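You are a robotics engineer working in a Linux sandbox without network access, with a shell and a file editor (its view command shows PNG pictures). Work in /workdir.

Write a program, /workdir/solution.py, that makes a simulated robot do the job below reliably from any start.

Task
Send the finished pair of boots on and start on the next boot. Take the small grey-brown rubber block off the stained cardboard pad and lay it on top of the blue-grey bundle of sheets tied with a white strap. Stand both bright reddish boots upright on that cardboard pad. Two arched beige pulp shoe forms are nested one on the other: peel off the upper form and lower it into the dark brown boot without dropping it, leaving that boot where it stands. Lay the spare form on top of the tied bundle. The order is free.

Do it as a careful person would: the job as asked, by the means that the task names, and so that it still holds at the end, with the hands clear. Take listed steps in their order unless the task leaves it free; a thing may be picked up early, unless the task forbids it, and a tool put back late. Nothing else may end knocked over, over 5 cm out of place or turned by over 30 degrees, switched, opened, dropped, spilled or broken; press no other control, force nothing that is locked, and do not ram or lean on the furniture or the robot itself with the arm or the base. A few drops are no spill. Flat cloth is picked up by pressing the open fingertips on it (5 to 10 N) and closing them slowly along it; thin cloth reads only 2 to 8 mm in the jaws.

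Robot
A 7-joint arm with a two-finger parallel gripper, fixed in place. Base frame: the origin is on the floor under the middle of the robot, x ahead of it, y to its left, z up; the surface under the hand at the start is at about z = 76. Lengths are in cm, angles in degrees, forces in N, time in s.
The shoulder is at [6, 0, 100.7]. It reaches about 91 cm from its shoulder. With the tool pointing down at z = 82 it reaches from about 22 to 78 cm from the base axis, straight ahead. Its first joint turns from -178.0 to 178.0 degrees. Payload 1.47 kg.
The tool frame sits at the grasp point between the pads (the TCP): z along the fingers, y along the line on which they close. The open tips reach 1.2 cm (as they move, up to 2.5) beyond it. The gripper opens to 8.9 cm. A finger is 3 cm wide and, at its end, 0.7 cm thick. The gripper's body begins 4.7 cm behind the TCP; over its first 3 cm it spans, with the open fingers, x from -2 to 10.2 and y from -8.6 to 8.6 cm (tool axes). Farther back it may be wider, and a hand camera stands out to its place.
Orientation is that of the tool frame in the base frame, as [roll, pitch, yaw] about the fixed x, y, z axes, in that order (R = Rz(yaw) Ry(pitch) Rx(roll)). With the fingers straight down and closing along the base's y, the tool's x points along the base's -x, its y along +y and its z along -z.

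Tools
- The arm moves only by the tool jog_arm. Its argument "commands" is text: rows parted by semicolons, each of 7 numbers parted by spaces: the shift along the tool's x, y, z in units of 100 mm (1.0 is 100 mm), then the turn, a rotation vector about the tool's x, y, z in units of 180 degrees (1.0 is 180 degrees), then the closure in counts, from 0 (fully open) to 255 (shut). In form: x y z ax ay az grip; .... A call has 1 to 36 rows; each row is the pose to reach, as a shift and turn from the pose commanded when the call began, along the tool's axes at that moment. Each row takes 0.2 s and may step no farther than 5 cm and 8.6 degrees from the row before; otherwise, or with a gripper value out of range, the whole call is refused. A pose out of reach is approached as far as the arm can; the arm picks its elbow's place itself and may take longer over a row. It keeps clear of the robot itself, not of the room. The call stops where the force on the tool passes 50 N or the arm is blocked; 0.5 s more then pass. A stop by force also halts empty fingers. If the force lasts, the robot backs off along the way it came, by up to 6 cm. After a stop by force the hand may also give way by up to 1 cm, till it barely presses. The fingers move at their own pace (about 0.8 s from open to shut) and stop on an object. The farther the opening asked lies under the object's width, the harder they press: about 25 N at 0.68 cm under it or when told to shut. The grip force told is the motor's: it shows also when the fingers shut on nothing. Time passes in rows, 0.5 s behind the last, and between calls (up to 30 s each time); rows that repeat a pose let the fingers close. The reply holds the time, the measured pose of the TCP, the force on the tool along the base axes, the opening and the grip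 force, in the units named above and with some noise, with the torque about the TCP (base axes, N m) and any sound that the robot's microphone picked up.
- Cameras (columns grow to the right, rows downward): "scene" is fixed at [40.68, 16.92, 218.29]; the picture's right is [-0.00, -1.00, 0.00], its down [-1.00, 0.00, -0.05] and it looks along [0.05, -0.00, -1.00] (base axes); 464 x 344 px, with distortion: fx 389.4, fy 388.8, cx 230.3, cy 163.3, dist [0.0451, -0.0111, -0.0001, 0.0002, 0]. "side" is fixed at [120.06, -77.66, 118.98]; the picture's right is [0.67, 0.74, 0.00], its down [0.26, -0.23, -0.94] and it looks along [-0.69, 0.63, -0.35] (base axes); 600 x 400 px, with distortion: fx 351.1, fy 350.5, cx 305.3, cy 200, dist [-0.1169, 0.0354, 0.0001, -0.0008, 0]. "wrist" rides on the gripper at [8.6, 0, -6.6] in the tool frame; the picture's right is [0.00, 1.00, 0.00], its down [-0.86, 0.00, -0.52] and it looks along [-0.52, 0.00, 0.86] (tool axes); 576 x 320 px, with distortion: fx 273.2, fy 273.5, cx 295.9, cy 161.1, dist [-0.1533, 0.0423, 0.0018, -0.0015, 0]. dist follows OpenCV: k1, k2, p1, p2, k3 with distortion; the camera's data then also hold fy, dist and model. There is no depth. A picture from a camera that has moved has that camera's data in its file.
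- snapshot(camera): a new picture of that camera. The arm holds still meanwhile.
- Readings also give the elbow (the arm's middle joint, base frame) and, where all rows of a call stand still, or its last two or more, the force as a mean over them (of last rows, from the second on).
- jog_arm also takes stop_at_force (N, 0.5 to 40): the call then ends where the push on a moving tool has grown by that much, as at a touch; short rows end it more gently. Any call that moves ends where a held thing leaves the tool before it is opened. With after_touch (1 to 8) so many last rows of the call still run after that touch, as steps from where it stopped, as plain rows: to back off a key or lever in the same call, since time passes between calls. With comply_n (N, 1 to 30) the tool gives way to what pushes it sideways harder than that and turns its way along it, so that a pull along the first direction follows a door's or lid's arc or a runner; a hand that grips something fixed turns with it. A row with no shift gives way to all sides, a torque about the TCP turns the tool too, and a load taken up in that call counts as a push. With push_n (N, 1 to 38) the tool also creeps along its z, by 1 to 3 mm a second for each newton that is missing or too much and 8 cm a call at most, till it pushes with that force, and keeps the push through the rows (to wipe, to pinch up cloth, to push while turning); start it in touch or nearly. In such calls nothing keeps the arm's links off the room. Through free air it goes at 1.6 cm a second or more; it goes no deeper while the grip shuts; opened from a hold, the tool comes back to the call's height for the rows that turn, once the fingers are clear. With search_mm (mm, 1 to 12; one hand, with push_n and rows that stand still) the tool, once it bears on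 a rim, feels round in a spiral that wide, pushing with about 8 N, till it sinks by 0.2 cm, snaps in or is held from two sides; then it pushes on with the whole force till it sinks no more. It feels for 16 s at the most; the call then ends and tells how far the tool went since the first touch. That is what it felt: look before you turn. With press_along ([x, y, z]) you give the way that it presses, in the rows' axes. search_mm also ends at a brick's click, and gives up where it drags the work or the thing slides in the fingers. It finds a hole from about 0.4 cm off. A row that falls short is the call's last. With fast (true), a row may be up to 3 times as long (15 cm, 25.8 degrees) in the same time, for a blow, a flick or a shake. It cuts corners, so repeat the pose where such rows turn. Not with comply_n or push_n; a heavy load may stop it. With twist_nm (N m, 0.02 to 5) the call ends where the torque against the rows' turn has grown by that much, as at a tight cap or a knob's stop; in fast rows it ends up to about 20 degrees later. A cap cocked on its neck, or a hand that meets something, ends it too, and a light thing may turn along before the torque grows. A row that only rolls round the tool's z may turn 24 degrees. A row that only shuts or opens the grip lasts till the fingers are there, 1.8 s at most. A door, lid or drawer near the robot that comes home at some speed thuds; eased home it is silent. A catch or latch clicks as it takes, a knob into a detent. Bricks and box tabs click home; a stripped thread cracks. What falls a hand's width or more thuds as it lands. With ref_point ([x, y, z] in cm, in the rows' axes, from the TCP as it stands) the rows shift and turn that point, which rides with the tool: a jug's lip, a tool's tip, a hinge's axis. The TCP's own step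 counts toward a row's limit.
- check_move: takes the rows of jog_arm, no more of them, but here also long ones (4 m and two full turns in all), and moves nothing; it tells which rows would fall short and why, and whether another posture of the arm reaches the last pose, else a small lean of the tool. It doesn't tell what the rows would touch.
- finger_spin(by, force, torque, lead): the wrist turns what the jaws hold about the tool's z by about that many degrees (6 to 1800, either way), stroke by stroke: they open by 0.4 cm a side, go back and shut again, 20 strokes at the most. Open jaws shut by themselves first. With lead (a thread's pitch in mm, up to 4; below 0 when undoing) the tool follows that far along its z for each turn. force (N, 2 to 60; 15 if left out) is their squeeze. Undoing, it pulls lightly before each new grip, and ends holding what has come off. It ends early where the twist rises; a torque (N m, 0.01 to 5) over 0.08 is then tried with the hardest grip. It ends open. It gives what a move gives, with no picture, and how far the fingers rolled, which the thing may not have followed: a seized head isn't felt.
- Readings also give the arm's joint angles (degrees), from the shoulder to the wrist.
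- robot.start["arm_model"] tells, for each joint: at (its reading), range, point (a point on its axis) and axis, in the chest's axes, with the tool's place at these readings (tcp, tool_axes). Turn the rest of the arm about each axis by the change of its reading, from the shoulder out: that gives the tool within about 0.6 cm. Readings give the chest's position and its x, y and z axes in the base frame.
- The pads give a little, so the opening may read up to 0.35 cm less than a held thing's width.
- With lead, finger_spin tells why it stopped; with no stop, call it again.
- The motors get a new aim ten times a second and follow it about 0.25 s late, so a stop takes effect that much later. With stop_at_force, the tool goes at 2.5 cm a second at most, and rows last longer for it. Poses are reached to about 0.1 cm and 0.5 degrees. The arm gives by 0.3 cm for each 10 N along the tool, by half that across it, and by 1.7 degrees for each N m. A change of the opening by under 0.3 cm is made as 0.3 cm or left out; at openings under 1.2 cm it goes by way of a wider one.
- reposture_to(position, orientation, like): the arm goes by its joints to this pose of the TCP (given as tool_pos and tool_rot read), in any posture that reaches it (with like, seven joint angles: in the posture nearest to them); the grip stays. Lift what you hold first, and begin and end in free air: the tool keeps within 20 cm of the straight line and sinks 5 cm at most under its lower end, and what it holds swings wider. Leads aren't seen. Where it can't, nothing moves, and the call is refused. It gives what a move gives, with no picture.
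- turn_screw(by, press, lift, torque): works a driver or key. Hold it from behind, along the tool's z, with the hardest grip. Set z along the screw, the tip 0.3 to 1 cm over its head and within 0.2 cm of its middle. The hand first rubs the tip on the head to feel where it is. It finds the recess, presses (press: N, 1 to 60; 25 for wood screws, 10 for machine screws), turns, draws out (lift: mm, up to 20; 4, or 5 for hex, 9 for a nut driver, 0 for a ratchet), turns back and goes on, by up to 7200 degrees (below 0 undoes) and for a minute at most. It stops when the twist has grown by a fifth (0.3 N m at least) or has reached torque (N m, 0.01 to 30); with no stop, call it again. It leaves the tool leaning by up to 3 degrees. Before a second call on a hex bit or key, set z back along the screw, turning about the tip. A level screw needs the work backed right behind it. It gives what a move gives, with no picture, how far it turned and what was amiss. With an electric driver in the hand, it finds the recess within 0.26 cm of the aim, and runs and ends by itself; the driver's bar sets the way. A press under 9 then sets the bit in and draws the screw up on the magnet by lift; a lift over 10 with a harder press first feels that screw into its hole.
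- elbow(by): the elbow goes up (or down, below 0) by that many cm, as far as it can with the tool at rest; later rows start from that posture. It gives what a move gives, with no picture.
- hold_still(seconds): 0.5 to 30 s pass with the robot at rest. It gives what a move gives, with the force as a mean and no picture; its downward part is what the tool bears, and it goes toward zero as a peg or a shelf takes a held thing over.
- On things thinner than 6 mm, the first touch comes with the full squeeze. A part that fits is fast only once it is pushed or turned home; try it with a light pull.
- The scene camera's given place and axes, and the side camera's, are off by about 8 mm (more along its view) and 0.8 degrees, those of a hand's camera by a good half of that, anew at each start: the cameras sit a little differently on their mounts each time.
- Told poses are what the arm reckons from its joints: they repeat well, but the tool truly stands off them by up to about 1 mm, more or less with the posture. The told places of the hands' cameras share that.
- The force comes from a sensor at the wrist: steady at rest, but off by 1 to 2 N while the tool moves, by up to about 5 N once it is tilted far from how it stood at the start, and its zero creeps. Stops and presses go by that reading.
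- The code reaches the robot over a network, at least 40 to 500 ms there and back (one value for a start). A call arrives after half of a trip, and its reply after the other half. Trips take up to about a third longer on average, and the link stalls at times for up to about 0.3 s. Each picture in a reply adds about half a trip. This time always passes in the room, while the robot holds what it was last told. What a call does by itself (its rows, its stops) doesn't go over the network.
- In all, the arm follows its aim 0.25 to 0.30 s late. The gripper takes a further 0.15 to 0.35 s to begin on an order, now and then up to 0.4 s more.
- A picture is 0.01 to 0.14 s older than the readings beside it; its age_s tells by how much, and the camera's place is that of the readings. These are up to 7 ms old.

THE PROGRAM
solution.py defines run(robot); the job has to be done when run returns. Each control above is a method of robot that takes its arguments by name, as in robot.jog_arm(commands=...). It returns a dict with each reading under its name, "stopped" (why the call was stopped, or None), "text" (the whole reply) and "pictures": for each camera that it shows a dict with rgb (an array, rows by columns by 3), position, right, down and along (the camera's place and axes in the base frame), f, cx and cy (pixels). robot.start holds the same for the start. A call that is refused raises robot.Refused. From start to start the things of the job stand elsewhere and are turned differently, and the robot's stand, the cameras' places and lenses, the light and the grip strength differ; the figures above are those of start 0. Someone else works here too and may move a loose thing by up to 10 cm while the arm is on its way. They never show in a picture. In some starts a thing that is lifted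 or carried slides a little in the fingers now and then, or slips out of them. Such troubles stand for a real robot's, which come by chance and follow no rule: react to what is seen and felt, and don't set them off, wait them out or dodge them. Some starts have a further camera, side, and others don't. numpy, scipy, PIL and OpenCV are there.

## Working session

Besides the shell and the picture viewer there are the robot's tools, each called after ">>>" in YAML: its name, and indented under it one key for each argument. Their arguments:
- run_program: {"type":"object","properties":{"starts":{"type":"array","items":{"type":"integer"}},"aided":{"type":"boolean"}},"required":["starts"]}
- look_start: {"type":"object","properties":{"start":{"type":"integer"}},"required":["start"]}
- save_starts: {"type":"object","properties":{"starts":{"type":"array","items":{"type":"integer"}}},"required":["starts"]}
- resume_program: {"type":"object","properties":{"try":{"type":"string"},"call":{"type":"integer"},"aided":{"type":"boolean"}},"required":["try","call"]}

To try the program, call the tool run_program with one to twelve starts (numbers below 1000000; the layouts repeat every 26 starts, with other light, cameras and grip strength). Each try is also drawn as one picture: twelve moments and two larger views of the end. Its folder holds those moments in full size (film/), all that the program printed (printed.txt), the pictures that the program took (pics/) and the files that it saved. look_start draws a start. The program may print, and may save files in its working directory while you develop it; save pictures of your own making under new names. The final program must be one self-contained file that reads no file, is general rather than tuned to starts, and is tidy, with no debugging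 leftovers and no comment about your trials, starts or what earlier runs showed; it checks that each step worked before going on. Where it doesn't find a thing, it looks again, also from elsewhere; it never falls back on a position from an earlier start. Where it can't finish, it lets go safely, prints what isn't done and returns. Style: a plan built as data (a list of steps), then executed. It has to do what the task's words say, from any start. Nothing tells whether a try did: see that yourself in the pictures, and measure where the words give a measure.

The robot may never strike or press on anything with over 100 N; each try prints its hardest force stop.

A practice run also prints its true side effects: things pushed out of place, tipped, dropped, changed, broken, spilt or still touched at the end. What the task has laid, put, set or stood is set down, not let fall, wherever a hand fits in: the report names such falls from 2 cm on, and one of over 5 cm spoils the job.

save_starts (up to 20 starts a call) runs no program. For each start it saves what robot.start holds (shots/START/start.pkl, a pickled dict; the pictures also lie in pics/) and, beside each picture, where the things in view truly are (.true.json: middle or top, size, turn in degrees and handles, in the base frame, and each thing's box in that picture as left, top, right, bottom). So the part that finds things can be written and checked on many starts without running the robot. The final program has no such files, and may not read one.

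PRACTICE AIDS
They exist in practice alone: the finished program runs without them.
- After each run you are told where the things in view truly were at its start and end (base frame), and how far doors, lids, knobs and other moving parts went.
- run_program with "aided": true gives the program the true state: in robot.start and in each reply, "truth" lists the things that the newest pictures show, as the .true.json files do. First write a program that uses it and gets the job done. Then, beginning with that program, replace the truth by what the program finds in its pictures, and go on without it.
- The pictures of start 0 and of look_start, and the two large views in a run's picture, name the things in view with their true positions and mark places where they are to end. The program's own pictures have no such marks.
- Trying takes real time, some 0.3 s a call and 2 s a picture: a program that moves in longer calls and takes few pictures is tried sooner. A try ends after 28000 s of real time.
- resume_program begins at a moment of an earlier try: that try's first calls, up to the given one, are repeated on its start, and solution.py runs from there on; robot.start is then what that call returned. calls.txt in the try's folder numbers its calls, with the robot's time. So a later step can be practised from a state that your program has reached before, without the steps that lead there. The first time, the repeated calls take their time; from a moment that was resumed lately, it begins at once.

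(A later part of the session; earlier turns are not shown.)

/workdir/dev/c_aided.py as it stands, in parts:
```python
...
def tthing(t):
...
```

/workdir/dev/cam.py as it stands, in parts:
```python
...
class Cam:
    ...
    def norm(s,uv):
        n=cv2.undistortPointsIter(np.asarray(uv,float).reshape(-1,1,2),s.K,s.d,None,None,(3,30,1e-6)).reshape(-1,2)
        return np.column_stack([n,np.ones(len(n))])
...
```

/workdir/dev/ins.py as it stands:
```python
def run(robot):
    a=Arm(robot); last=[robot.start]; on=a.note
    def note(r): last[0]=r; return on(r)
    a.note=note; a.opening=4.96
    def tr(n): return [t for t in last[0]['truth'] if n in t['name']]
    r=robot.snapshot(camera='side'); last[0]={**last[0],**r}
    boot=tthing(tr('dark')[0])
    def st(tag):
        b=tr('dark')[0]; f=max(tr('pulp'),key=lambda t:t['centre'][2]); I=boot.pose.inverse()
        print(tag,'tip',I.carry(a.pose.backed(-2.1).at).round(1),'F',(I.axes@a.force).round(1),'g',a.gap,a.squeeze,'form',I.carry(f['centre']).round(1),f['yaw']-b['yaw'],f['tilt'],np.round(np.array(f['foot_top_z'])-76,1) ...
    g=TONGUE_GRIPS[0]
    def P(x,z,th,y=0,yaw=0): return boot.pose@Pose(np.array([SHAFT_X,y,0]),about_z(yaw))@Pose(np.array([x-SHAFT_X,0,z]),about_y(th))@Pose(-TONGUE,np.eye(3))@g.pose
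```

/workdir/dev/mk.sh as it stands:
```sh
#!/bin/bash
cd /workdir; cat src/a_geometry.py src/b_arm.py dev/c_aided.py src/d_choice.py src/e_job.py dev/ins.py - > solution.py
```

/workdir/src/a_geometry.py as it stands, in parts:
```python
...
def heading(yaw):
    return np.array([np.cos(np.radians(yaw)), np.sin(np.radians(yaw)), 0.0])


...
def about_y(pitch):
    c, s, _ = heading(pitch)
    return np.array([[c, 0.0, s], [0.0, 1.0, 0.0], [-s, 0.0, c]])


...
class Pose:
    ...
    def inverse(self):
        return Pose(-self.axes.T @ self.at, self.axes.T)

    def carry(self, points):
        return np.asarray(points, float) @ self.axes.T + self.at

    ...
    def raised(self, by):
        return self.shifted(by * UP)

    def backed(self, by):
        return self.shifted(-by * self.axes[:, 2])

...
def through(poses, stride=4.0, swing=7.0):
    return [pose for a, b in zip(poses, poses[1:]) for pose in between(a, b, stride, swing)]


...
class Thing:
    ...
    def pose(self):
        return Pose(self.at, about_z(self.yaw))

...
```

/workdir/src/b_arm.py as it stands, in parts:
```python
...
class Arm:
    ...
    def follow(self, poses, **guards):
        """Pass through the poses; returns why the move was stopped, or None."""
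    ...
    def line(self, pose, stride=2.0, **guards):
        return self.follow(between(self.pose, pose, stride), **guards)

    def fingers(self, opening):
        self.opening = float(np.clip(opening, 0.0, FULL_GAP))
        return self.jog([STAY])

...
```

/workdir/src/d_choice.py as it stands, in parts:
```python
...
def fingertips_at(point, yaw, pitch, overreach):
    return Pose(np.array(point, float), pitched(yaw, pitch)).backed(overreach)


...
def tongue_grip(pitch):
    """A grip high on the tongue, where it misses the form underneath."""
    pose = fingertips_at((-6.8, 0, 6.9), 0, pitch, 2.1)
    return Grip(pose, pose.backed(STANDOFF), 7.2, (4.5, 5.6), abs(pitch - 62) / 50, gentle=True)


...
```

View /workdir/dev/m.png

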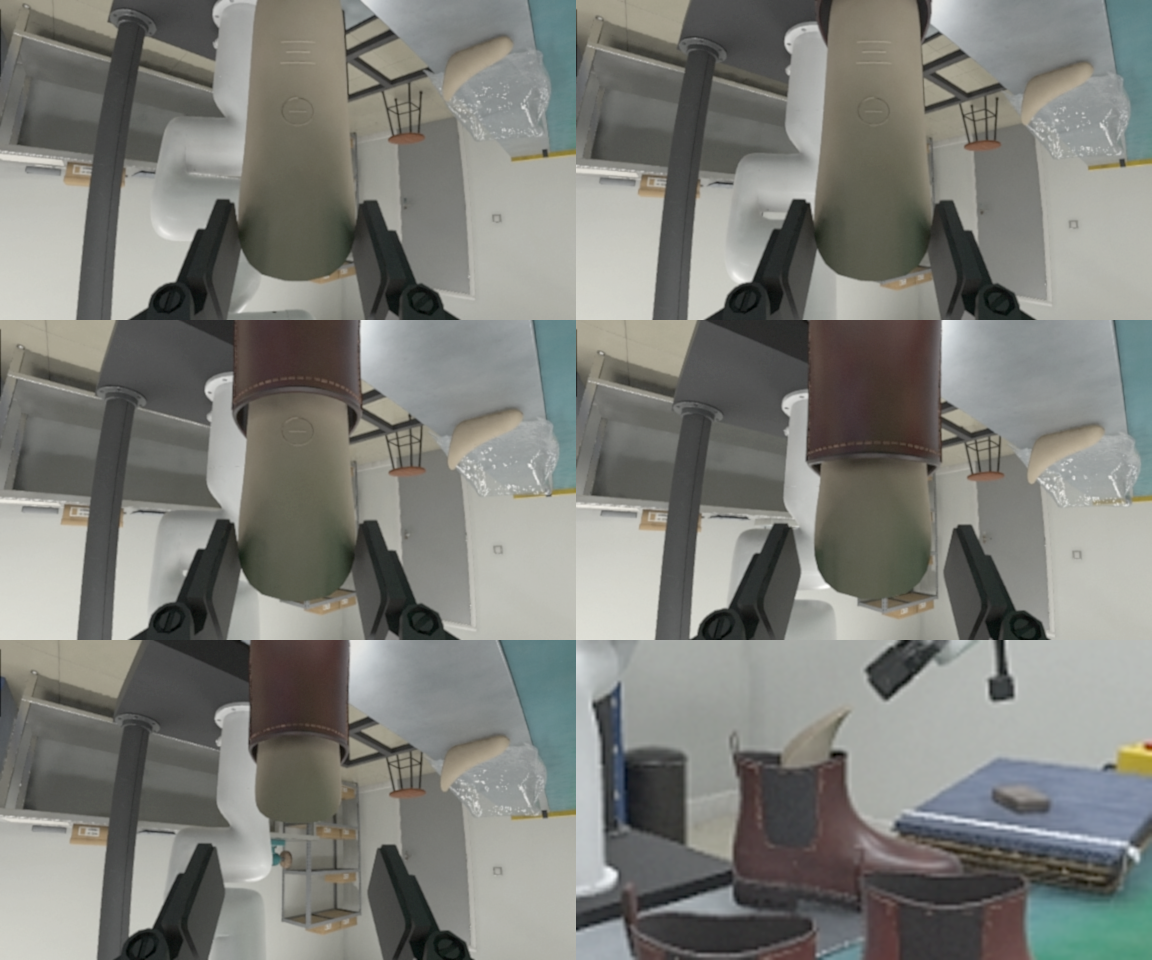

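```bash
cd /workdir; dev/mk.sh <<'EOF'
    a.line(P(-2.4,36,74)); st('top')
    for w in [(-2.5,24,74),(-2.6,22.5,72),(-3.1,21.4,65),(-3.7,20.4,60),(-4.6,19.6,53),(-5.1,19.3,49),(-5.6,19.0,45),(-6.1,18.8,40)]:
        a.line(P(*w),.5); st(w)
    a.fingers(6.5); st('open')
    a.line(a.pose.backed(6),1); st('out')
    def Q(x,z,p=90): return boot.pose@fingertips_at((x,0,z),0,p,2.5)
    a.line(Q(-5.8,26)); a.fingers(0); robot.snapshot(camera='wrist')
    a.line(Q(-5.8,22.5),1)
    for z in np.arange(22,13,-.5):
        a.line(Q(np.interp(z,[13,17,21.5],[-8.5,-7.7,-5.8]),z),.25); st(z)
        if a.force[2]>28: break
    robot.snapshot(camera='wrist')
    a.line(a.pose.raised(10),1); st('up')
    robot.snapshot(camera='wrist'); robot.snapshot(camera='side')
EOF
```

```text
(no output)
```

>>> resume_program:
  try: "022_start0"
  call: 91
  aided: true

```text
start 0: the program ran to its end; ended at 223 s after 38 calls; force stops 0; side effects: none; picture: runs/027_start0/film.png
truly, at the start (base frame, cm): crepe rubber block middle [77.9, -29.9, 77.0], turned 78.0 degrees; tied sheet bundle top [38.3, 59.0, 81.5], turned 107.0 degrees; reddish right boot middle [38.4, -26.3, 85.8], turned -23.0 degrees; stained cardboard pad middle [75.5, -17.1, 75.7], turned 78.0 degrees; reddish left boot middle [40.5, -16.9, 85.9], turned -16.0 degrees; pulp shoe form middle [35.7, -41.1, 81.3], turned 10.0 degrees; dark right boot middle [38.4, 16.5, 85.8], turned 43.0 degrees; pulp shoe form middle [35.7, -41.1, 80.9], turned 10.0 degrees
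truly, at the end (base frame, cm): crepe rubber block middle [38.8, 50.9, 82.6], turned 152.0 degrees; tied sheet bundle top [38.3, 59.0, 81.5], turned 107.0 degrees; reddish right boot middle [77.6, -7.7, 85.7], turned 38.0 degrees; stained cardboard pad middle [75.5, -17.1, 75.7], turned 78.0 degrees; reddish left boot middle [73.7, -26.2, 85.7], turned 38.0 degrees; pulp shoe form middle [37.0, 15.0, 87.4], turned 43.0 degrees; dark right boot middle [38.4, 16.5, 85.8], turned 43.0 degrees; pulp shoe form middle [35.7, -41.1, 80.9], turned 10.0 degrees
.1] g 6.55 0.2 form [-2.2 -0.  12.8] 0.0 38 [ 4.1 21.5] boot [0.  0.1] 43.0 0  
out tip [-4.8  0.  24.7] F [-0.2 -0.4  0. ] g 6.55 0.1 form [-2.2 -0.  12.5] -1.0 40 [ 3.7 21.4] boot [0.  0.1] 43.0 0  
22.0 tip [-5.8  0.  22.4] F [ 0.  -0.3  0. ] g 0.0 18.6 form [-2.2 -0.  12.4] -1.0 42 [ 3.4 21.3] boot [0.  0.1] 43.0 0  
21.5 tip [-5.9 -0.1 22. ] F [-0.1 -0.1 -0.2] g 0.0 18.5 form [-2.2 -0.  12.4] -1.0 42 [ 3.4 21.3] boot [0.  0.1] 43.0 0  
21.0 tip [-6.  -0.  21.3] F [-0.1 -0.3 -0.1] g 0.0 18.5 form [-2.  -0.  11.4] 0.0 51 [ 2.2 20.6] boot [0.  0.1] 43.0 0  
20.5 tip [-6.2  0.  20.9] F [-0.1 -0.4 -0.1] g 0.0 18.3 form [-2.  -0.  11.4] 0.0 51 [ 2.2 20.6] boot [0.  0.1] 43.0 0  
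20.0 tip [-6.4 -0.  20.5] F [-0.1 -0.1  0.1] g 0.0 18.3 form [-2.  -0.  11.4] 0.0 51 [ 2.2 20.6] boot [0.  0.1] 43.0 0  
19.5 tip [-6.7  0.  19.8] F [ 0.  -0.3  0.1] g 0.0 18.8 form [-2.  -0.  11.4] 0.0 51 [ 2.2 20.6] boot [0.  0.1] 43.0 0  
19.0 tip [-6.8 -0.  19.4] F [-0.1 -0.2  0. ] g 0.0 18.4 form [-2.  -0.  11.4] 0.0 51 [ 2.2 20.6] boot [0.  0.1] 43.0 0  
18.5 tip [-7.1  0.  19. ] F [-0.3 -0.3 -0.2] g 0.0 18.9 form [-2.  -0.  11.4] 0.0 51 [ 2.2 20.6] boot [0.  0.1] 43.0 0  
18.0 tip [-7.3 -0.  18.4] F [-0.1 -0.1 -0.2] g 0.0 18.2 form [-2.  -0.  11.4] 0.0 51 [ 2.2 20.6] boot [0.  0.1] 43.0 0  
17.5 tip [-7.5  0.  17.8] F [-0.1 -0.1  0. ] g 0.0 18.7 form [-2.  -0.  11.4] 0.0 51 [ 2.2 20.6] boot [0.  0.1] 43.0 0  
17.0 tip [-7.7 -0.  17.5] F [-0.2 -0.2  0. ] g 0.0 18.5 form [-2.  -0.  11.4] 0.0 51 [ 2.2 20.6] boot [0.  0.1] 43.0 0  
16.5 tip [-7.8  0.  16.9] F [-0.1 -0.  -0.2] g 0.0 18.5 form [-2.  -0.  11.4] 0.0 51 [ 2.2 20.6] boot [0.  0.1] 43.0 0  
16.0 tip [-7.9 -0.  16.3] F [-0.3 -0.  -0.1] g 0.0 18.3 form [-2.  -0.  11.4] 0.0 51 [ 2.2 20.6] boot [0.  0.1] 43.0 0  
15.5 tip [-8.  -0.  15.9] F [-0.1 -0.1 -0.2] g 0.0 18.5 form [-2.  -0.  11.4] 0.0 51 [ 2.2 20.6] boot [0.  0.1] 43.0 0  
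15.0 tip [-8.1  0.  15.5] F [-0.1 -0.2 -0.2] g 0.0 18.1 form [-2.  -0.  11.4] 0.0 51 [ 2.2 20.6] boot [0.  0.1] 43.0 0  
14.5 tip [-8.2  0.  14.9] F [-0.3 -0.2  0. ] g 0.0 18.1 form [-2.  -0.  11.4] 0.0 51 [ 2.2 20.6] boot [0.  0.1] 43.0 0  
14.0 tip [-8.3 -0.  14.5] F [-0.1  0.1 -0.2] g 0.0 18.3 form [-2.  -0.  11.4] 0.0 51 [ 2.2 20.6] boot [0.  0.1] 43.0 0  
13.5 tip [-8.4  0.1 13.9] F [-0.1  0.1 -0.1] g 0.0 18.6 form [-2.  -0.  11.4] 0.0 51 [ 2.2 20.6] boot [0.  0.1] 43.0 0  
up tip [-8.4 -0.  23.9] F [-0.1 -0.1 -0.5] g 0.0 18.6 form [-2.  -0.  11.4] 0.0 51 [ 2.2 20.6] boot [0.  0.1] 43.0 0
```

```bash
cd /workdir; cat >> dev/ins.py <<'EOF'
    def C(x,z,th,y=0,yaw=0):
        t=np.array([x,0,z])+about_y(th)@[-6.8,0,2.0]; return P(t[0],t[2],th,y,yaw)
    def Q(x,z,p=90): return boot.pose@fingertips_at((x,0,z),0,p,2.5)
EOF
dev/mk.sh <<'EOF'
    a.line(P(-2.4,36,72)); a.line(P(-2.5,24,72))
    for w in [(-2.2,15,68),(-2.0,14,63),(-2.0,13,58),(-1.9,12.2,55),(-1.8,11.7,52),(-1.5,11.6,47),(-1.2,11.4,43),(-0.9,11.3,39)]:
        a.line(C(*w),.5); st(w)
    a.fingers(5.9); st('open')
    a.line(a.pose.backed(6),1); st('out')
    a.line(Q(-4.8,26)); a.fingers(0); robot.snapshot(camera='wrist')
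    a.line(Q(-4.8,21),1)
    for z in np.arange(20,13,-.5):
        a.line(Q(np.interp(z,[13,17,20],[-6.5,-5.8,-4.6]),z),.25); st(z)
        if a.force[2]>22: break
    robot.snapshot(camera='wrist')
    a.line(a.pose.raised(10),1); st('up')
    robot.snapshot(camera='wrist'); robot.snapshot(camera='side')
EOF
```

```text
(no output)
```

>>> resume_program:
  try: "022_start0"
  call: 91
  aided: true

```text
start 0: the program ran to its end; ended at 215 s after 35 calls; force stops 0; side effects: none; picture: runs/028_start0/film.png
truly, at the start (base frame, cm): crepe rubber block middle [77.9, -29.9, 77.0], turned 78.0 degrees; tied sheet bundle top [38.3, 59.0, 81.5], turned 107.0 degrees; reddish right boot middle [38.4, -26.3, 85.8], turned -23.0 degrees; stained cardboard pad middle [75.5, -17.1, 75.7], turned 78.0 degrees; reddish left boot middle [40.5, -16.9, 85.9], turned -16.0 degrees; pulp shoe form middle [35.7, -41.1, 81.3], turned 10.0 degrees; dark right boot middle [38.4, 16.5, 85.8], turned 43.0 degrees; pulp shoe form middle [35.7, -41.1, 80.9], turned 10.0 degrees
truly, at the end (base frame, cm): crepe rubber block middle [38.8, 50.9, 82.6], turned 152.0 degrees; tied sheet bundle top [38.3, 59.0, 81.5], turned 107.0 degrees; reddish right boot middle [77.6, -7.7, 85.7], turned 38.0 degrees; stained cardboard pad middle [75.5, -17.1, 75.7], turned 78.0 degrees; reddish left boot middle [73.7, -26.2, 85.7], turned 38.0 degrees; pulp shoe form middle [36.6, 14.6, 84.6], turned 42.0 degrees; dark right boot middle [38.4, 16.5, 85.8], turned 43.0 degrees; pulp shoe form middle [35.7, -41.1, 80.9], turned 10.0 degrees
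2.4 20.7] boot [0.  0.1] 43.0 0  
(-1.5, 11.6, 47) tip [-4.7  0.  17.9] F [ 0.1 -0.4 -0.1] g 5.24 8.3 form [-1.6  0.  11.5] 0.0 45 [ 2.5 20.5] boot [0.  0.1] 43.0 0  
(-1.2, 11.4, 43) tip [-4.8 -0.1 17.5] F [ 0.1 -0.4  0.4] g 5.24 8.5 form [-1.3 -0.  11.3] 0.0 40 [ 2.5 20.2] boot [0.  0.1] 43.0 0  
(-0.9, 11.3, 39) tip [-4.8 -0.  17.4] F [-0.3 -1.5  4.6] g 5.24 7.5 form [-0.9 -0.1 11.4] 0.0 37 [ 2.8 20.1] boot [0.  0.1] 43.0 0  
open tip [-4.8 -0.  17.4] F [-0.1 -0.2  0. ] g 5.83 0.1 form [-1.9 -0.1 10.3] -1.0 34 [ 1.8 18.8] boot [0.  0.1] 43.0 0  
out tip [-3.8  0.1 23. ] F [-0.1 -0.1 -0.2] g 5.83 0.0 form [-1.9 -0.1 10.3] -1.0 34 [ 1.8 18.8] boot [0.  0.1] 43.0 0  
20.0 tip [-4.5 -0.1 20.5] F [-0.1 -0.1 -0.1] g 0.0 20.2 form [-1.9 -0.1 10.3] -1.0 34 [ 1.8 18.8] boot [0.  0.1] 43.0 0  
19.5 tip [-4.9 -0.  20. ] F [-0.1 -0.3  0. ] g 0.0 20.1 form [-1.9 -0.1 10.3] -1.0 34 [ 1.8 18.8] boot [0.  0.1] 43.0 0  
19.0 tip [-4.9  0.1 19.4] F [ 0.  -0.3 -0.1] g 0.0 20.5 form [-1.9 -0.1 10.3] -1.0 34 [ 1.8 18.8] boot [0.  0.1] 43.0 0  
18.5 tip [-5.3  0.  19. ] F [-0.4  0.3  2.4] g 0.0 20.2 form [-1.9 -0.1 10.3] -1.0 33 [ 1.8 18.7] boot [0.  0.1] 43.0 0  
18.0 tip [-5.3 -0.  18.7] F [-3.4  1.   8.1] g 0.0 19.3 form [-1.9 -0.1 10.1] -1.0 33 [ 1.7 18.5] boot [0.  0.1] 43.0 0  
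17.5 tip [-5.6  0.  17.5] F [ 0.  -0.3  0.1] g 0.0 20.4 form [-2.1 -0.2  9.4] -2.0 23 [ 1.7 17.1] boot [0.  0.1] 43.0 0  
17.0 tip [-5.9  0.  17.4] F [-0.1 -0.1  0.1] g 0.0 20.3 form [-2.1 -0.2  9.4] -2.0 23 [ 1.7 17.1] boot [0.  0.1] 43.0 0  
16.5 tip [-5.9 -0.  16.9] F [-0.1 -0.4 -0.2] g 0.0 20.2 form [-2.1 -0.2  9.6] -2.0 21 [ 2.1 17.1] boot [0.  0.1] 43.0 0  
16.0 tip [-6.  -0.  16.5] F [ 0.  -0.1 -0.1] g 0.0 20.5 form [-2.3 -0.2  9.8] -2.0 19 [ 2.5 17.1] boot [0.  0.1] 43.0 0  
15.5 tip [-6.   0.  15.9] F [-0.1 -0.4  0.1] g 0.0 20.2 form [-2.3 -0.2 10. ] -2.0 17 [ 3.  17.1] boot [0.  0.1] 43.0 0  
15.0 tip [-6.2  0.  15.4] F [-0.2 -0.2  0.1] g 0.0 21.0 form [-2.4 -0.2 10.3] -2.0 13 [ 3.7 17. ] boot [0.  0.1] 43.0 0  
14.5 tip [-6.2 -0.  14.9] F [ 0.2 -0.3  0.1] g 0.0 19.7 form [-2.5 -0.2 10.6] -2.0 11 [ 4.2 16.9] boot [0.  0.1] 43.0 0  
14.0 tip [-6.3  0.  14.6] F [2.  0.6 3.1] g 0.0 19.5 form [-2.6 -0.2 10.7] -2.0 9 [ 4.6 16.8] boot [0.  0.1] 43.0 0  
13.5 tip [-6.5  0.1 13.7] F [-0.2 -0.1 -0.3] g 0.0 20.0 form [-2.8 -0.   9. ] -1.0 12 [ 2.6 15.5] boot [0.  0.1] 43.0 0  
up tip [-6.5 -0.  23.7] F [-0.1 -0.  -0.2] g 0.0 20.4 form [-2.6 -0.   8.6] -1.0 15 [ 1.8 15.4] boot [0.  0.1] 43.0 0
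```

```bash
cd /workdir; cat dev/t.py dev/t2.py; dev/mk.sh <<'EOF'
    for o in (4.64,4.32,4.0,3.68,3.36):
        a.fingers(o); st(o)
        if a.gap<4.6: break
EOF
```

```text
import sys,time; sys.path[:0]=['dev']
for f in ('a_geometry','b_arm','d_choice'): exec(open(f'src/{f}.py').read())
import truth
from mont import mont
ims=[]
for i in range(26):
    W=truth.parse(truth.raw(i),Thing); t0=time.time(); s='%2d '%i
    if abs(bearing(W['first boot'].at)-bearing(W['block'].at))>abs(bearing(W['second boot'].at)-bearing(W['block'].at)): W['first boot'],W['second boot']=W['second boot'],W['first boot']
    W.pop('upper form',None)
    im=np.full((340,240,3),255,np.uint8)
    def draw(t,c): cv2.polylines(im,[np.int32(cv2.convexHull(np.float32(t.points[:,:2]*[1.8,-1.8]+[40,160])))],True,c,1,cv2.LINE_AA)
    for t in W.values(): draw(t,(120,120,120))
    todo=[('block','bundle',BLOCK_GRIPS),('first boot','pad',SHAFT_GRIPS),('second boot','pad',SHAFT_GRIPS),('spare form','bundle',ARCH_GRIPS)]
    while todo:
        for st in todo:
            try: g,p=choose_move(W,*st)
            except Blocked as e: continue
            a=(W[st[0]].pose@g.pose).raised(3); b=(p.pose@g.pose).raised(3); O=Obstacles(apart_from(W,st[0])); load=g.pose.inverse().carry(SHAPES[p.kind])
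            try:
                R=route(a,b,O,g.holding_gaps[1],load,4.5); rs='h%.0f c%.1f'%(max(r.at[2] for r in R)-a.at[2]+3,min(O.room(r,g.holding_gaps[1],load) for r in R))
                cv2.polylines(im,[np.int32([r.at[:2]*[1.8,-1.8]+[40,160] for r in R])],False,(0,0,255))
            except Setback: rs='NOROUTE'
            W[st[0]]=p; draw(p,(255,0,0)); todo.remove(st); s+='| %s m%.1f p%.0f %s '%(st[0][:3],W[st[1]].margin(p.points),np.degrees(np.arcsin(-g.pose.axes[2,2])),rs); break
        else: s+='STUCK'; break
    print(s,'gap %.1f'%Obstacles([W['first boot']]).distance(W['second boot'].points),'%.1fs'%(time.time()-t0)); cv2.putText(im,str(i),(5,15),0,.5,(0,0,0)); ims.append(im)
mont(ims,'dev/m.png',9,0.9)
import sys; sys.path[:0]=['dev','src']
from lib0 import Kin; from a_geometry import *; import pickle
k=Kin(pickle.load(open('shots/0/start.pkl','rb')))
for q in ([10,-30,0,120,20,60,30],[-40,50,0,60,-30,40,-70],[60,-20,0,160,0,10,120],[0,10,0,70,15,120,-140]):
    p,R,_,_=k.fk(np.array(q,float)); print(q,np.round(elbow_up_joints(Pose(p,R))))
for q in ([36,-44,-19,118,-28,64,21],[61, -40, -10, 119, -12, 59, 9],[33, 21, -57, 89, 25, 53, -15],[-2, 53, -37, 69, 43, 50, -33],[78, 22, -22, 114, 21, 26, -20]):
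    q=np.array(q,float); p,R,_,_=k.fk(q); q1,_=k.ik(p,R,elbow_up_joints(Pose(p,R))); print(q1.round(), (k.fk((q+q1)/2)[0]-p).round(1))
```

>>> resume_program:
  try: "022_start0"
  call: 91
  aided: true

```text
start 0: the program ran to its end; ended at 177 s after 6 calls; force stops 0; side effects: form next is still touched; picture: runs/029_start0/film.png
truly, at the start (base frame, cm): crepe rubber block middle [77.9, -29.9, 77.0], turned 78.0 degrees; tied sheet bundle top [38.3, 59.0, 81.5], turned 107.0 degrees; reddish right boot middle [38.4, -26.3, 85.8], turned -23.0 degrees; stained cardboard pad middle [75.5, -17.1, 75.7], turned 78.0 degrees; reddish left boot middle [40.5, -16.9, 85.9], turned -16.0 degrees; pulp shoe form middle [35.7, -41.1, 81.3], turned 10.0 degrees; dark right boot middle [38.4, 16.5, 85.8], turned 43.0 degrees; pulp shoe form middle [35.7, -41.1, 80.9], turned 10.0 degrees
truly, at the end (base frame, cm): crepe rubber block middle [38.8, 50.9, 82.6], turned 152.0 degrees; tied sheet bundle top [38.3, 59.0, 81.5], turned 107.0 degrees; reddish right boot middle [77.6, -7.7, 85.7], turned 38.0 degrees; stained cardboard pad middle [75.5, -17.1, 75.7], turned 78.0 degrees; reddish left boot middle [73.7, -26.2, 85.7], turned 38.0 degrees; pulp shoe form middle [32.7, 11.1, 105.4], turned 43.0 degrees; dark right boot middle [38.4, 16.5, 85.8], turned 43.0 degrees; pulp shoe form middle [35.7, -41.1, 80.9], turned 10.0 degrees
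4.64 tip [-10.4   0.   36. ] F [-0.1 -0.2 -0.2] g 5.24 14.8 form [-7.9  0.1 29.4] 0.0 49 [20.2 38.5] boot [0.  0.1] 43.0 0  
4.32 tip [-10.4   0.   36. ] F [ 0.2 -0.4 -0.2] g 5.24 23.9 form [-7.9  0.1 29.4] 0.0 49 [20.2 38.5] boot [0.  0.1] 43.0 0  
4.0 tip [-10.4   0.   36. ] F [ 0.1 -0.4 -0.2] g 5.24 24.3 form [-7.9  0.1 29.4] 0.0 49 [20.2 38.5] boot [0.  0.1] 43.0 0  
3.68 tip [-10.4   0.   36. ] F [ 0.1 -0.4 -0.3] g 5.24 24.7 form [-7.9  0.1 29.4] 0.0 49 [20.2 38.5] boot [0.  0.1] 43.0 0  
3.36 tip [-10.4   0.   36. ] F [ 0.  -0.3 -0.3] g 5.24 24.0 form [-7.9  0.1 29.4] 0.0 49 [20.2 38.5] boot [0.  0.1] 43.0 0
```

```bash
cd /workdir; cat > dev/tol.py <<'EOF'
    a.fingers(4.64)
    WAY=[(-2.6,27,72),(-2.5,17,72),(-2.2,15,68),(-2.0,14,63),(-2.0,13,58),(-1.9,12.2,55),(-1.8,11.7,52),(-1.5,11.6,47),(-1.25,11.5,43)]
    for dx,dz,dy,dyaw,dth in TRIALS:
        boot=tthing(tr('dark')[0]); f=max(tr('pulp'),key=lambda t:t['centre'][2])
        tp=np.degrees(np.arctan2(-a.pose.axes[2,2],a.pose.axes[:,2]@heading(boot.yaw)))
        pit=tp-(f['tilt']+2.8); g=tongue_grip(pit+dth)
        way=[C(x+dx,z+dz,th,dy,dyaw) for x,z,th in WAY]
        a.line(way[0]); F=[]
        for w in way[1:]:
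            a.line(w,.5); F.append((boot.pose.axes.T@a.force).round(1).tolist())
            if a.force[2]>4: break
        k=int(np.argmax(np.linalg.norm(F,axis=1)))
        print((dx,dz,dy,dyaw,dth),'inhand %.0f'%pit,'n',len(F),'max at',k+1,F[k]); st('   ')
        a.follow(through(way[:len(F)+1][::-1],.7,4))
EOF
(echo "    TRIALS=[(0,0,0,0,0),(-.3,0,0,0,0),(.3,0,0,0,0),(0,.5,0,0,0),(0,0,.2,0,0),(0,0,-.2,0,0),(0,0,0,4,0),(-.6,0,0,0,0),(.6,0,0,0,0)]"; cat dev/tol.py) | dev/mk.sh
```

```text
(no output)
```

>>> resume_program:
  try: "022_start0"
  call: 91
  aided: true

```text
start 0: the program ran to its end; ended at 345 s after 84 calls; force stops 0; side effects: none; picture: runs/030_start0/film.png
truly, at the start (base frame, cm): crepe rubber block middle [77.9, -29.9, 77.0], turned 78.0 degrees; tied sheet bundle top [38.3, 59.0, 81.5], turned 107.0 degrees; reddish right boot middle [38.4, -26.3, 85.8], turned -23.0 degrees; stained cardboard pad middle [75.5, -17.1, 75.7], turned 78.0 degrees; reddish left boot middle [40.5, -16.9, 85.9], turned -16.0 degrees; pulp shoe form middle [35.7, -41.1, 81.3], turned 10.0 degrees; dark right boot middle [38.4, 16.5, 85.8], turned 43.0 degrees; pulp shoe form middle [35.7, -41.1, 80.9], turned 10.0 degrees
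truly, at the end (base frame, cm): crepe rubber block middle [38.8, 50.9, 82.6], turned 152.0 degrees; tied sheet bundle top [38.3, 59.0, 81.5], turned 107.0 degrees; reddish right boot middle [77.6, -7.7, 85.7], turned 38.0 degrees; stained cardboard pad middle [75.5, -17.1, 75.7], turned 78.0 degrees; reddish left boot middle [73.7, -26.2, 85.7], turned 38.0 degrees; pulp shoe form middle [33.0, 12.7, 90.3], turned 41.0 degrees; dark right boot middle [34.5, 14.6, 85.8], turned 42.0 degrees; pulp shoe form middle [35.7, -41.1, 80.9], turned 10.0 degrees
(0, 0, 0, 0, 0) inhand 62 n 8 max at 1 [0.3, -0.4, -0.1]
    tip [-5.  -0.1 17.6] F [-0.1 -0.2  0. ] g 5.24 15.1 form [-1.4 -0.1 11.5] 0.0 40 [ 2.6 20.3] boot [0.  0.1] 43.0 0  
(-0.3, 0, 0, 0, 0) inhand 62 n 4 max at 4 [2.3, -0.3, 4.4]
    tip [-4.  -0.  20.1] F [ 2.3 -0.3  4.4] g 5.24 15.0 form [-2.5  0.1 13.1] 0.0 58 [ 3.9 22.3] boot [0.  0.1] 43.0 0  
(0.3, 0, 0, 0, 0) inhand 68 n 8 max at 8 [0.2, 0.4, 2.4]
    tip [-4.5  0.1 17.7] F [0.2 0.4 2.4] g 5.21 14.0 form [-1.   0.1 11.5] 0.0 40 [ 2.7 20.3] boot [0.  0.1] 43.0 0  
(0, 0.5, 0, 0, 0) inhand 68 n 8 max at 6 [0.2, -1.1, 0.5]
    tip [-4.9 -0.  18.2] F [ 0.1 -0.2  0.1] g 5.21 14.5 form [-1.4 -0.1 11.9] 0.0 41 [ 3.1 20.7] boot [0.  0.1] 43.0 0  
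(0, 0, 0.2, 0, 0) inhand 68 n 8 max at 8 [0.0, 1.2, 1.7]
    tip [-4.8  0.2 17.6] F [0.  1.2 1.7] g 5.21 14.3 form [-1.4  0.2 11.4] 1.0 41 [ 2.5 20.2] boot [-0.1  0.2] 42.0 0  
(0, 0, -0.2, 0, 0) inhand 68 n 6 max at 6 [4.1, 1.9, 11.2]
    tip [-4.1 -0.1 18.7] F [ 4.1  1.9 11.2] g 5.24 14.8 form [-2.4 -0.1 11.8] -2.0 56 [ 2.5 21. ] boot [-0.1  0.1] 43.0 0  
(0, 0, 0, 4, 0) inhand 85 n 8 max at 4 [0.0, 1.1, -5.1]
    tip [-4.9  0.2 17.7] F [-0.3 -0.6 -2.4] g 5.0 8.4 form [-1.8  0.6  9.8] 1.0 51 [ 8.7 27.3] boot [-0.8  0.9] 47.0 15  
(-0.6, 0, 0, 0, 0) inhand 90 n 8 max at 8 [0.7, -0.8, -0.3]
    tip [-5.4  0.  17.6] F [ 0.7 -0.8 -0.3] g 4.64 0.5 form [-2.7 -0.3 14.3] -1.0 34 [ 5.7 22.9] boot [-0.3 -0. ] 42.0 0  
(0.6, 0, 0, 0, 0) inhand 125 n 6 max at 6 [2.5, -0.0, 12.2]
    tip [-3.8 -0.1 18.7] F [ 2.5 -0.  12.2] g 4.6 0.2 form [-2.4 -0.3 14.3] -1.0 34 [ 5.6 22.9] boot [0.  0.1] 42.0 0
```

```bash
cd /workdir; head -4 runs/030_start0/printed.txt
```

```text
(0, 0, 0, 0, 0) inhand 62 n 8 max at 1 [0.3, -0.4, -0.1]
    tip [-5.  -0.1 17.6] F [-0.1 -0.2  0. ] g 5.24 15.1 form [-1.4 -0.1 11.5] 0.0 40 [ 2.6 20.3] boot [0.  0.1] 43.0 0  
(-0.3, 0, 0, 0, 0) inhand 62 n 4 max at 4 [2.3, -0.3, 4.4]
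    tip [-4.  -0.  20.1] F [ 2.3 -0.3  4.4] g 5.24 15.0 form [-2.5  0.1 13.1] 0.0 58 [ 3.9 22.3] boot [0.  0.1] 43.0 0  
```

```bash
cd /workdir; cat > dev/tol.py <<'EOF'
    a.fingers(4.64)
    WAY=[(-2.6,27,72),(-2.6,20,72),(-2.5,17,72),(-2.2,15,68),(-2.0,14,63),(-2.0,13,58),(-1.9,12.2,55),(-1.8,11.7,52),(-1.5,11.6,47),(-1.25,11.5,43)]
    for dx,dth in TRIALS:
        boot=tthing(tr('dark')[0]); f=max(tr('pulp'),key=lambda t:t['centre'][2])
        tp=np.degrees(np.arctan2(-a.pose.axes[2,2],a.pose.axes[:,2]@heading(boot.yaw)))
        pit=tp-(f['tilt']+2.8); g=tongue_grip(pit)
        way=[C(x+dx,z,th+dth) for x,z,th in WAY]
        a.line(way[0]); F=[]
        print((dx,dth),'inhand %.0f'%pit)
        for w,W in zip(way[1:],WAY[1:]):
            a.line(w,.5); F.append((boot.pose.axes.T@a.force).round(1).tolist())
            f=max(tr('pulp'),key=lambda t:t['centre'][2]); b=tthing(tr('dark')[0])
            print('   ',b.pose.inverse().carry(f['centre']).round(1)[::2],f['tilt']+3,'(%+d)'%(f['tilt']+3-W[2]-dth),F[-1] if np.linalg.norm(F[-1])>.8 else '')
            if a.force[2]>4: break
        a.follow(through(way[:len(F)+1][::-1],.7,4))
EOF
(echo "    TRIALS=[(.4,0),(.8,0),(.3,-6),(1.2,0)]"; cat dev/tol.py) | dev/mk.sh
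```

```text
(no output)
```

>>> resume_program:
  try: "022_start0"
  call: 91
  aided: true

```text
start 0: the program ran to its end; ended at 260 s after 46 calls; force stops 0; side effects: form next is still touched; picture: runs/031_start0/film.png
truly, at the start (base frame, cm): crepe rubber block middle [77.9, -29.9, 77.0], turned 78.0 degrees; tied sheet bundle top [38.3, 59.0, 81.5], turned 107.0 degrees; reddish right boot middle [38.4, -26.3, 85.8], turned -23.0 degrees; stained cardboard pad middle [75.5, -17.1, 75.7], turned 78.0 degrees; reddish left boot middle [40.5, -16.9, 85.9], turned -16.0 degrees; pulp shoe form middle [35.7, -41.1, 81.3], turned 10.0 degrees; dark right boot middle [38.4, 16.5, 85.8], turned 43.0 degrees; pulp shoe form middle [35.7, -41.1, 80.9], turned 10.0 degrees
truly, at the end (base frame, cm): crepe rubber block middle [38.8, 50.9, 82.6], turned 152.0 degrees; tied sheet bundle top [38.3, 59.0, 81.5], turned 107.0 degrees; reddish right boot middle [77.6, -7.7, 85.7], turned 38.0 degrees; stained cardboard pad middle [75.5, -17.1, 75.7], turned 78.0 degrees; reddish left boot middle [73.7, -26.2, 85.7], turned 38.0 degrees; pulp shoe form middle [37.3, 15.3, 102.9], turned 43.0 degrees; dark right boot middle [38.4, 16.5, 85.8], turned 43.0 degrees; pulp shoe form middle [35.7, -41.1, 80.9], turned 10.0 degrees
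(0.4, 0) inhand 62
    [-2.3 20. ] 72 (+0) 
    [-2.  16.9] 72 (+0) 
    [-1.8 15. ] 68 (+0) 
    [-1.7 14.1] 63 (+0) 
    [-1.5 13. ] 58 (+0) 
    [-1.7 12. ] 56 (+1) 
    [-1.3 11.7] 52 (+0) 
    [-1.1 11.6] 47 (+0) 
    [-0.9 11.5] 43 (+0) 
(0.8, 0) inhand 63
    [-2. 20.] 73 (+1) 
    [-1.9 17. ] 73 (+1) 
    [-1.6 15. ] 69 (+1) 
    [-1.3 13.9] 64 (+1) 
    [-1.3 13. ] 59 (+1) 
    [-1.3 12.1] 56 (+1) 
    [-1.1 11.6] 52 (+0) 
    [-0.8 11.6] 47 (+0) 
    [-0.6 11.5] 44 (+1) [-1.5, -0.6, 3.1]
(0.3, -6) inhand 62
    [-2.5 20. ] 67 (+1) 
    [-2.4 17. ] 66 (+0) 
    [-1.9 15. ] 62 (+0) 
    [-1.9 13.9] 58 (+1) 
    [-1.7 12.9] 52 (+0) 
    [-1.8 12.1] 50 (+1) 
    [-1.6 11.6] 46 (+0) 
    [-1.3 11.5] 42 (+1) 
    [-1.  11.5] 37 (+0) [-0.1, 0.1, 2.0]
(1.2, 0) inhand 61
    [-1.6 20. ] 73 (+1) 
    [-1.5 16.9] 73 (+1) 
    [-1.3 14.9] 69 (+1) 
    [-1. 14.] 64 (+1) 
    [-1.1 12.8] 59 (+1) 
    [-0.8 12.2] 56 (+1) 
    [-0.8 11.5] 53 (+1) 
    [-0.5 11.5] 48 (+1) 
    [-0.3 11.5] 44 (+1) [0.2, -0.1, 1.0]
```

```bash
cd /workdir; sed -i 's/,(-1.5,11.6,47),(-1.25,11.5,43)\]/,(-1.5,11.8,47)]/' dev/tol.py; (echo "    TRIALS=[(1.0,-7),(1.0,7),(1.6,0),(2.0,0),(2.4,0)]"; cat dev/tol.py) | dev/mk.sh
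```

```text
(no output)
```

>>> resume_program:
  try: "022_start0"
  call: 91
  aided: true

```text
start 0: the program ran to its end; ended at 273 s after 50 calls; force stops 0; side effects: form next is still touched; picture: runs/032_start0/film.png
truly, at the start (base frame, cm): crepe rubber block middle [77.9, -29.9, 77.0], turned 78.0 degrees; tied sheet bundle top [38.3, 59.0, 81.5], turned 107.0 degrees; reddish right boot middle [38.4, -26.3, 85.8], turned -23.0 degrees; stained cardboard pad middle [75.5, -17.1, 75.7], turned 78.0 degrees; reddish left boot middle [40.5, -16.9, 85.9], turned -16.0 degrees; pulp shoe form middle [35.7, -41.1, 81.3], turned 10.0 degrees; dark right boot middle [38.4, 16.5, 85.8], turned 43.0 degrees; pulp shoe form middle [35.7, -41.1, 80.9], turned 10.0 degrees
truly, at the end (base frame, cm): crepe rubber block middle [38.8, 50.9, 82.6], turned 152.0 degrees; tied sheet bundle top [38.3, 59.0, 81.5], turned 107.0 degrees; reddish right boot middle [77.6, -7.7, 85.7], turned 38.0 degrees; stained cardboard pad middle [75.5, -17.1, 75.7], turned 78.0 degrees; reddish left boot middle [73.7, -26.2, 85.7], turned 38.0 degrees; pulp shoe form middle [36.8, 14.8, 102.4], turned 42.0 degrees; dark right boot middle [38.4, 16.5, 85.8], turned 43.0 degrees; pulp shoe form middle [35.7, -41.1, 80.9], turned 10.0 degrees
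(1.0, -7) inhand 62
    [-2.2 19.9] 69 (+4) 
    [-1.9 16.9] 68 (+3) 
    [-1.8 14.8] 65 (+4) 
    [-1.4 13.8] 59 (+3) 
    [-1.6 12.8] 55 (+4) 
    [-1.4 12. ] 52 (+4) 
    [-1.2 11.3] 48 (+3) 
    [-0.9 11.5] 44 (+4) 
(1.0, 7) inhand 58
    [-1.8 19.9] 79 (+0) 
    [-1.6 17. ] 79 (+0) 
    [-1.3 15. ] 75 (+0) 
    [-1.3 13.9] 72 (+2) 
    [-1.3 12.8] 66 (+1) 
    [-1.2 12.1] 64 (+2) 
    [-1.  11.6] 61 (+2) 
    [-0.8 11.6] 56 (+2) 
(1.6, 0) inhand 57
    [-1.5 20. ] 75 (+3) 
    [-1.5 16.9] 75 (+3) 
    [-1.2 14.9] 72 (+4) 
    [-1.3 13.7] 69 (+6) 
    [-1.1 12.7] 64 (+6) 
    [-1.1 11.9] 61 (+6) 
    [-1.1 11.3] 58 (+6) [-0.2, -0.4, 1.2]
    [-1.1 11.3] 57 (+10) [-0.7, 0.4, 4.1]
(2.0, 0) inhand 52
    [-1.4 20. ] 77 (+5) 
    [-1.3 16.9] 77 (+5) 
    [-1.3 14.8] 75 (+7) [-0.9, 0.3, -0.1]
    [-1.4 13.7] 72 (+9) 
    [-1.2 12.6] 67 (+9) 
    [-1.1 11.7] 64 (+9) 
    [-1.2 11.5] 63 (+11) [-0.3, 0.4, 7.5]
(2.4, 0) inhand 44
    [-1.2 19.8] 78 (+6) 
    [-1.3 16.9] 79 (+7) 
    [-1.5 14.8] 79 (+11) 
    [-1.6 13.6] 77 (+14) 
    [-1.9 12.5] 74 (+16) 
    [-1.7 11.6] 71 (+16) [0.1, -0.2, 1.3]
    [-1.8 11.6] 71 (+19) [0.9, 0.4, 11.5]
```

```bash
cd /workdir; head -12 runs/032_start0/printed.txt
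```

```text
(1.0, -7) inhand 62
    [-2.2 19.9] 69 (+4) 
    [-1.9 16.9] 68 (+3) 
    [-1.8 14.8] 65 (+4) 
    [-1.4 13.8] 59 (+3) 
    [-1.6 12.8] 55 (+4) 
    [-1.4 12. ] 52 (+4) 
    [-1.2 11.3] 48 (+3) 
    [-0.9 11.5] 44 (+4) 
(1.0, 7) inhand 58
    [-1.8 19.9] 79 (+0) 
    [-1.6 17. ] 79 (+0) 
```

```bash
cd /workdir; cat > dev/full.py <<'EOF'
    import random,time
    random.seed(time.time())
    dx,dz,dy,dyaw,dth=[random.choice((-1,1))*v for v in (.4,.3,.3,3,3)]
    print('err',dx,dz,dy,dyaw,dth)
    a.fingers(4.64); g=tongue_grip(62+dth)
    WAY=[(-2.1,34,73),(-2.1,27,73),(-1.9,24,73),(-2.0,22,69),(-2.3,21,65),(-2.8,19.9,60),(-3.2,19.1,56),(-3.6,18.5,51),(-4.1,18.2,45),(-4.8,18.0,39)]
    way=[P(x+dx,z+dz,th,dy,dyaw) for x,z,th in WAY]
    a.line(way[0]); F=[]
    for w in way[1:]:
        a.line(w,.5); F.append((boot.pose.axes.T@a.force).round(1).tolist())
        if a.force[2]>6: break
    print([f if np.linalg.norm(f)>.8 else 0 for f in F]); st('in')
    a.fingers(6.0); a.line(a.pose.backed(6),1); st('out')
    a.line(Q(-4.0,24)); a.fingers(0)
    a.follow(through([a.pose,Q(-4,21),Q(-4.3,19.6),Q(-5.3,18),Q(-6.6,13.2)],.4),stop_at_force=14); st('push')
    a.line(a.pose.raised(10),1); st('up')
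EOF
cat dev/full.py | dev/mk.sh
```

```text
(no output)
```

>>> resume_program:
  try: "022_start0"
  call: 91
  aided: true

```text
start 0: the program ran to its end; ended at 202 s after 18 calls; force stops 0; side effects: none; picture: runs/033_start0/film.png
truly, at the start (base frame, cm): crepe rubber block middle [77.9, -29.9, 77.0], turned 78.0 degrees; tied sheet bundle top [38.3, 59.0, 81.5], turned 107.0 degrees; reddish right boot middle [38.4, -26.3, 85.8], turned -23.0 degrees; stained cardboard pad middle [75.5, -17.1, 75.7], turned 78.0 degrees; reddish left boot middle [40.5, -16.9, 85.9], turned -16.0 degrees; pulp shoe form middle [35.7, -41.1, 81.3], turned 10.0 degrees; dark right boot middle [38.4, 16.5, 85.8], turned 43.0 degrees; pulp shoe form middle [35.7, -41.1, 80.9], turned 10.0 degrees
truly, at the end (base frame, cm): crepe rubber block middle [38.8, 50.9, 82.6], turned 152.0 degrees; tied sheet bundle top [38.3, 59.0, 81.5], turned 107.0 degrees; reddish right boot middle [77.6, -7.7, 85.7], turned 38.0 degrees; stained cardboard pad middle [75.5, -17.1, 75.7], turned 78.0 degrees; reddish left boot middle [73.7, -26.2, 85.7], turned 38.0 degrees; pulp shoe form middle [37.2, 14.8, 86.6], turned 39.0 degrees; dark right boot middle [38.4, 16.5, 85.8], turned 42.0 degrees; pulp shoe form middle [35.7, -41.1, 80.9], turned 10.0 degrees
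err 0.4 0.3 0.3 -3 3
[0, 0, 0, [0.2, -1.4, 0.3], 0, [0.6, -1.7, 0.5], [0.5, -0.9, -0.2], 0, 0]
in tip [-4.4  0.2 18.2] F [ 0.2 -0.3  0.2] g 5.24 14.4 form [-1.3 -0.  11.8] -2.0 44 [ 2.8 20.9] boot [0.  0.1] 42.0 0  
out tip [-2.9  0.2 24.1] F [-0.1 -0.4  0. ] g 6.0 0.1 form [-2.  -0.2 10.8] -2.0 41 [ 1.9 19.6] boot [0.  0.1] 42.0 0  
push tip [-4.9 -0.1 19.6] F [-0.5 -0.7  0.6] g 0.0 18.6 form [-2.  -0.3 10.6] -3.0 38 [ 1.9 19.4] boot [0.  0.1] 42.0 0 STOP 
up tip [-4.9 -0.  29.7] F [ 0.  -0.1 -0.2] g 0.0 18.6 form [-2.  -0.3 10.6] -3.0 38 [ 1.9 19.4] boot [0.  0.1] 42.0 0
```

>>> resume_program:
  try: "022_start0"
  call: 91
  aided: true

```text
start 0: the program ran to its end; ended at 205 s after 18 calls; force stops 0; side effects: none; picture: runs/034_start0/film.png
truly, at the start (base frame, cm): crepe rubber block middle [77.9, -29.9, 77.0], turned 78.0 degrees; tied sheet bundle top [38.3, 59.0, 81.5], turned 107.0 degrees; reddish right boot middle [38.4, -26.3, 85.8], turned -23.0 degrees; stained cardboard pad middle [75.5, -17.1, 75.7], turned 78.0 degrees; reddish left boot middle [40.5, -16.9, 85.9], turned -16.0 degrees; pulp shoe form middle [35.7, -41.1, 81.3], turned 10.0 degrees; dark right boot middle [38.4, 16.5, 85.8], turned 43.0 degrees; pulp shoe form middle [35.7, -41.1, 80.9], turned 10.0 degrees
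truly, at the end (base frame, cm): crepe rubber block middle [38.8, 50.9, 82.6], turned 152.0 degrees; tied sheet bundle top [38.3, 59.0, 81.5], turned 107.0 degrees; reddish right boot middle [77.6, -7.7, 85.7], turned 38.0 degrees; stained cardboard pad middle [75.5, -17.1, 75.7], turned 78.0 degrees; reddish left boot middle [73.7, -26.2, 85.7], turned 38.0 degrees; pulp shoe form middle [36.5, 13.9, 86.7], turned 37.0 degrees; dark right boot middle [38.2, 16.4, 85.8], turned 42.0 degrees; pulp shoe form middle [35.7, -41.1, 80.9], turned 10.0 degrees
err -0.4 -0.3 0.3 -3 -3
[0, [0.2, -0.8, 0.5], [0.0, -1.0, 0.0], [0.3, -1.3, 0.2], [0.5, -0.8, 0.1], 0, 0, [0.5, -0.8, 0.1], [0.5, -0.8, -0.2]]
in tip [-5.3  0.2 17.6] F [ 0.5 -0.8 -0.2] g 5.24 14.4 form [-1.3 -0.  11.8] -2.0 35 [ 3.2 20.3] boot [0.  0.1] 42.0 0  
out tip [-4.5  0.2 23.6] F [ 0.  -0.3  0. ] g 6.0 0.1 form [-2.5 -0.3  9.7] -4.0 26 [ 1.7 17.6] boot [-0.1  0.2] 42.0 0  
push tip [-6.3 -0.1 14.2] F [ 1.9  0.3 10.1] g 0.0 18.8 form [-3.1 -0.4 10.7] -4.0 8 [ 4.6 16.8] boot [-0.1  0.2] 42.0 0  
up tip [-6.6 -0.1 23.6] F [ 0.  -0.1 -0.3] g 0.0 19.0 form [-3.2 -0.5 10.7] -5.0 8 [ 4.6 16.8] boot [-0.2  0.2] 42.0 0
```

>>> resume_program:
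  try: "022_start0"
  call: 91
  aided: true

```text
start 0: the program ran to its end; ended at 203 s after 16 calls; force stops 0; side effects: none; picture: runs/035_start0/film.png
truly, at the start (base frame, cm): crepe rubber block middle [77.9, -29.9, 77.0], turned 78.0 degrees; tied sheet bundle top [38.3, 59.0, 81.5], turned 107.0 degrees; reddish right boot middle [38.4, -26.3, 85.8], turned -23.0 degrees; stained cardboard pad middle [75.5, -17.1, 75.7], turned 78.0 degrees; reddish left boot middle [40.5, -16.9, 85.9], turned -16.0 degrees; pulp shoe form middle [35.7, -41.1, 81.3], turned 10.0 degrees; dark right boot middle [38.4, 16.5, 85.8], turned 43.0 degrees; pulp shoe form middle [35.7, -41.1, 80.9], turned 10.0 degrees
truly, at the end (base frame, cm): crepe rubber block middle [38.8, 50.9, 82.6], turned 152.0 degrees; tied sheet bundle top [38.3, 59.0, 81.5], turned 107.0 degrees; reddish right boot middle [77.6, -7.7, 85.7], turned 38.0 degrees; stained cardboard pad middle [75.5, -17.1, 75.7], turned 78.0 degrees; reddish left boot middle [73.7, -26.2, 85.7], turned 38.0 degrees; pulp shoe form middle [37.0, 15.0, 87.6], turned 40.0 degrees; dark right boot middle [38.3, 16.5, 85.8], turned 42.0 degrees; pulp shoe form middle [35.7, -41.1, 80.9], turned 10.0 degrees
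err 0.4 -0.3 0.3 -3 3
[0, [-0.1, -1.3, 0.0], [0.2, -1.5, 0.7], [0.6, -1.6, 0.7], [0.9, -1.8, 0.6], 0, [1.0, -2.3, 7.2]]
in tip [-3.   0.1 18.6] F [ 1.  -2.3  7.2] g 5.24 14.9 form [-1.8 -0.1 11.5] -2.0 60 [ 2.3 20.8] boot [-0.1  0.2] 42.0 0  
out tip [-0.6 -0.  23.5] F [-0.1 -0.3 -0.3] g 6.04 0.0 form [-2.  -0.  11.6] -2.0 58 [ 2.3 20.8] boot [-0.1  0.2] 42.0 0  
push tip [-6.6  0.  13.7] F [ 0.2 -0.3  0.1] g 0.0 18.3 form [-2.  -0.  11.6] -2.0 58 [ 2.3 20.8] boot [-0.1  0.2] 42.0 0  
up tip [-6.6  0.  23.6] F [ 0.   0.  -0.4] g 0.0 18.4 form [-2.  -0.  11.6] -2.0 58 [ 2.3 20.8] boot [-0.1  0.2] 42.0 0
```

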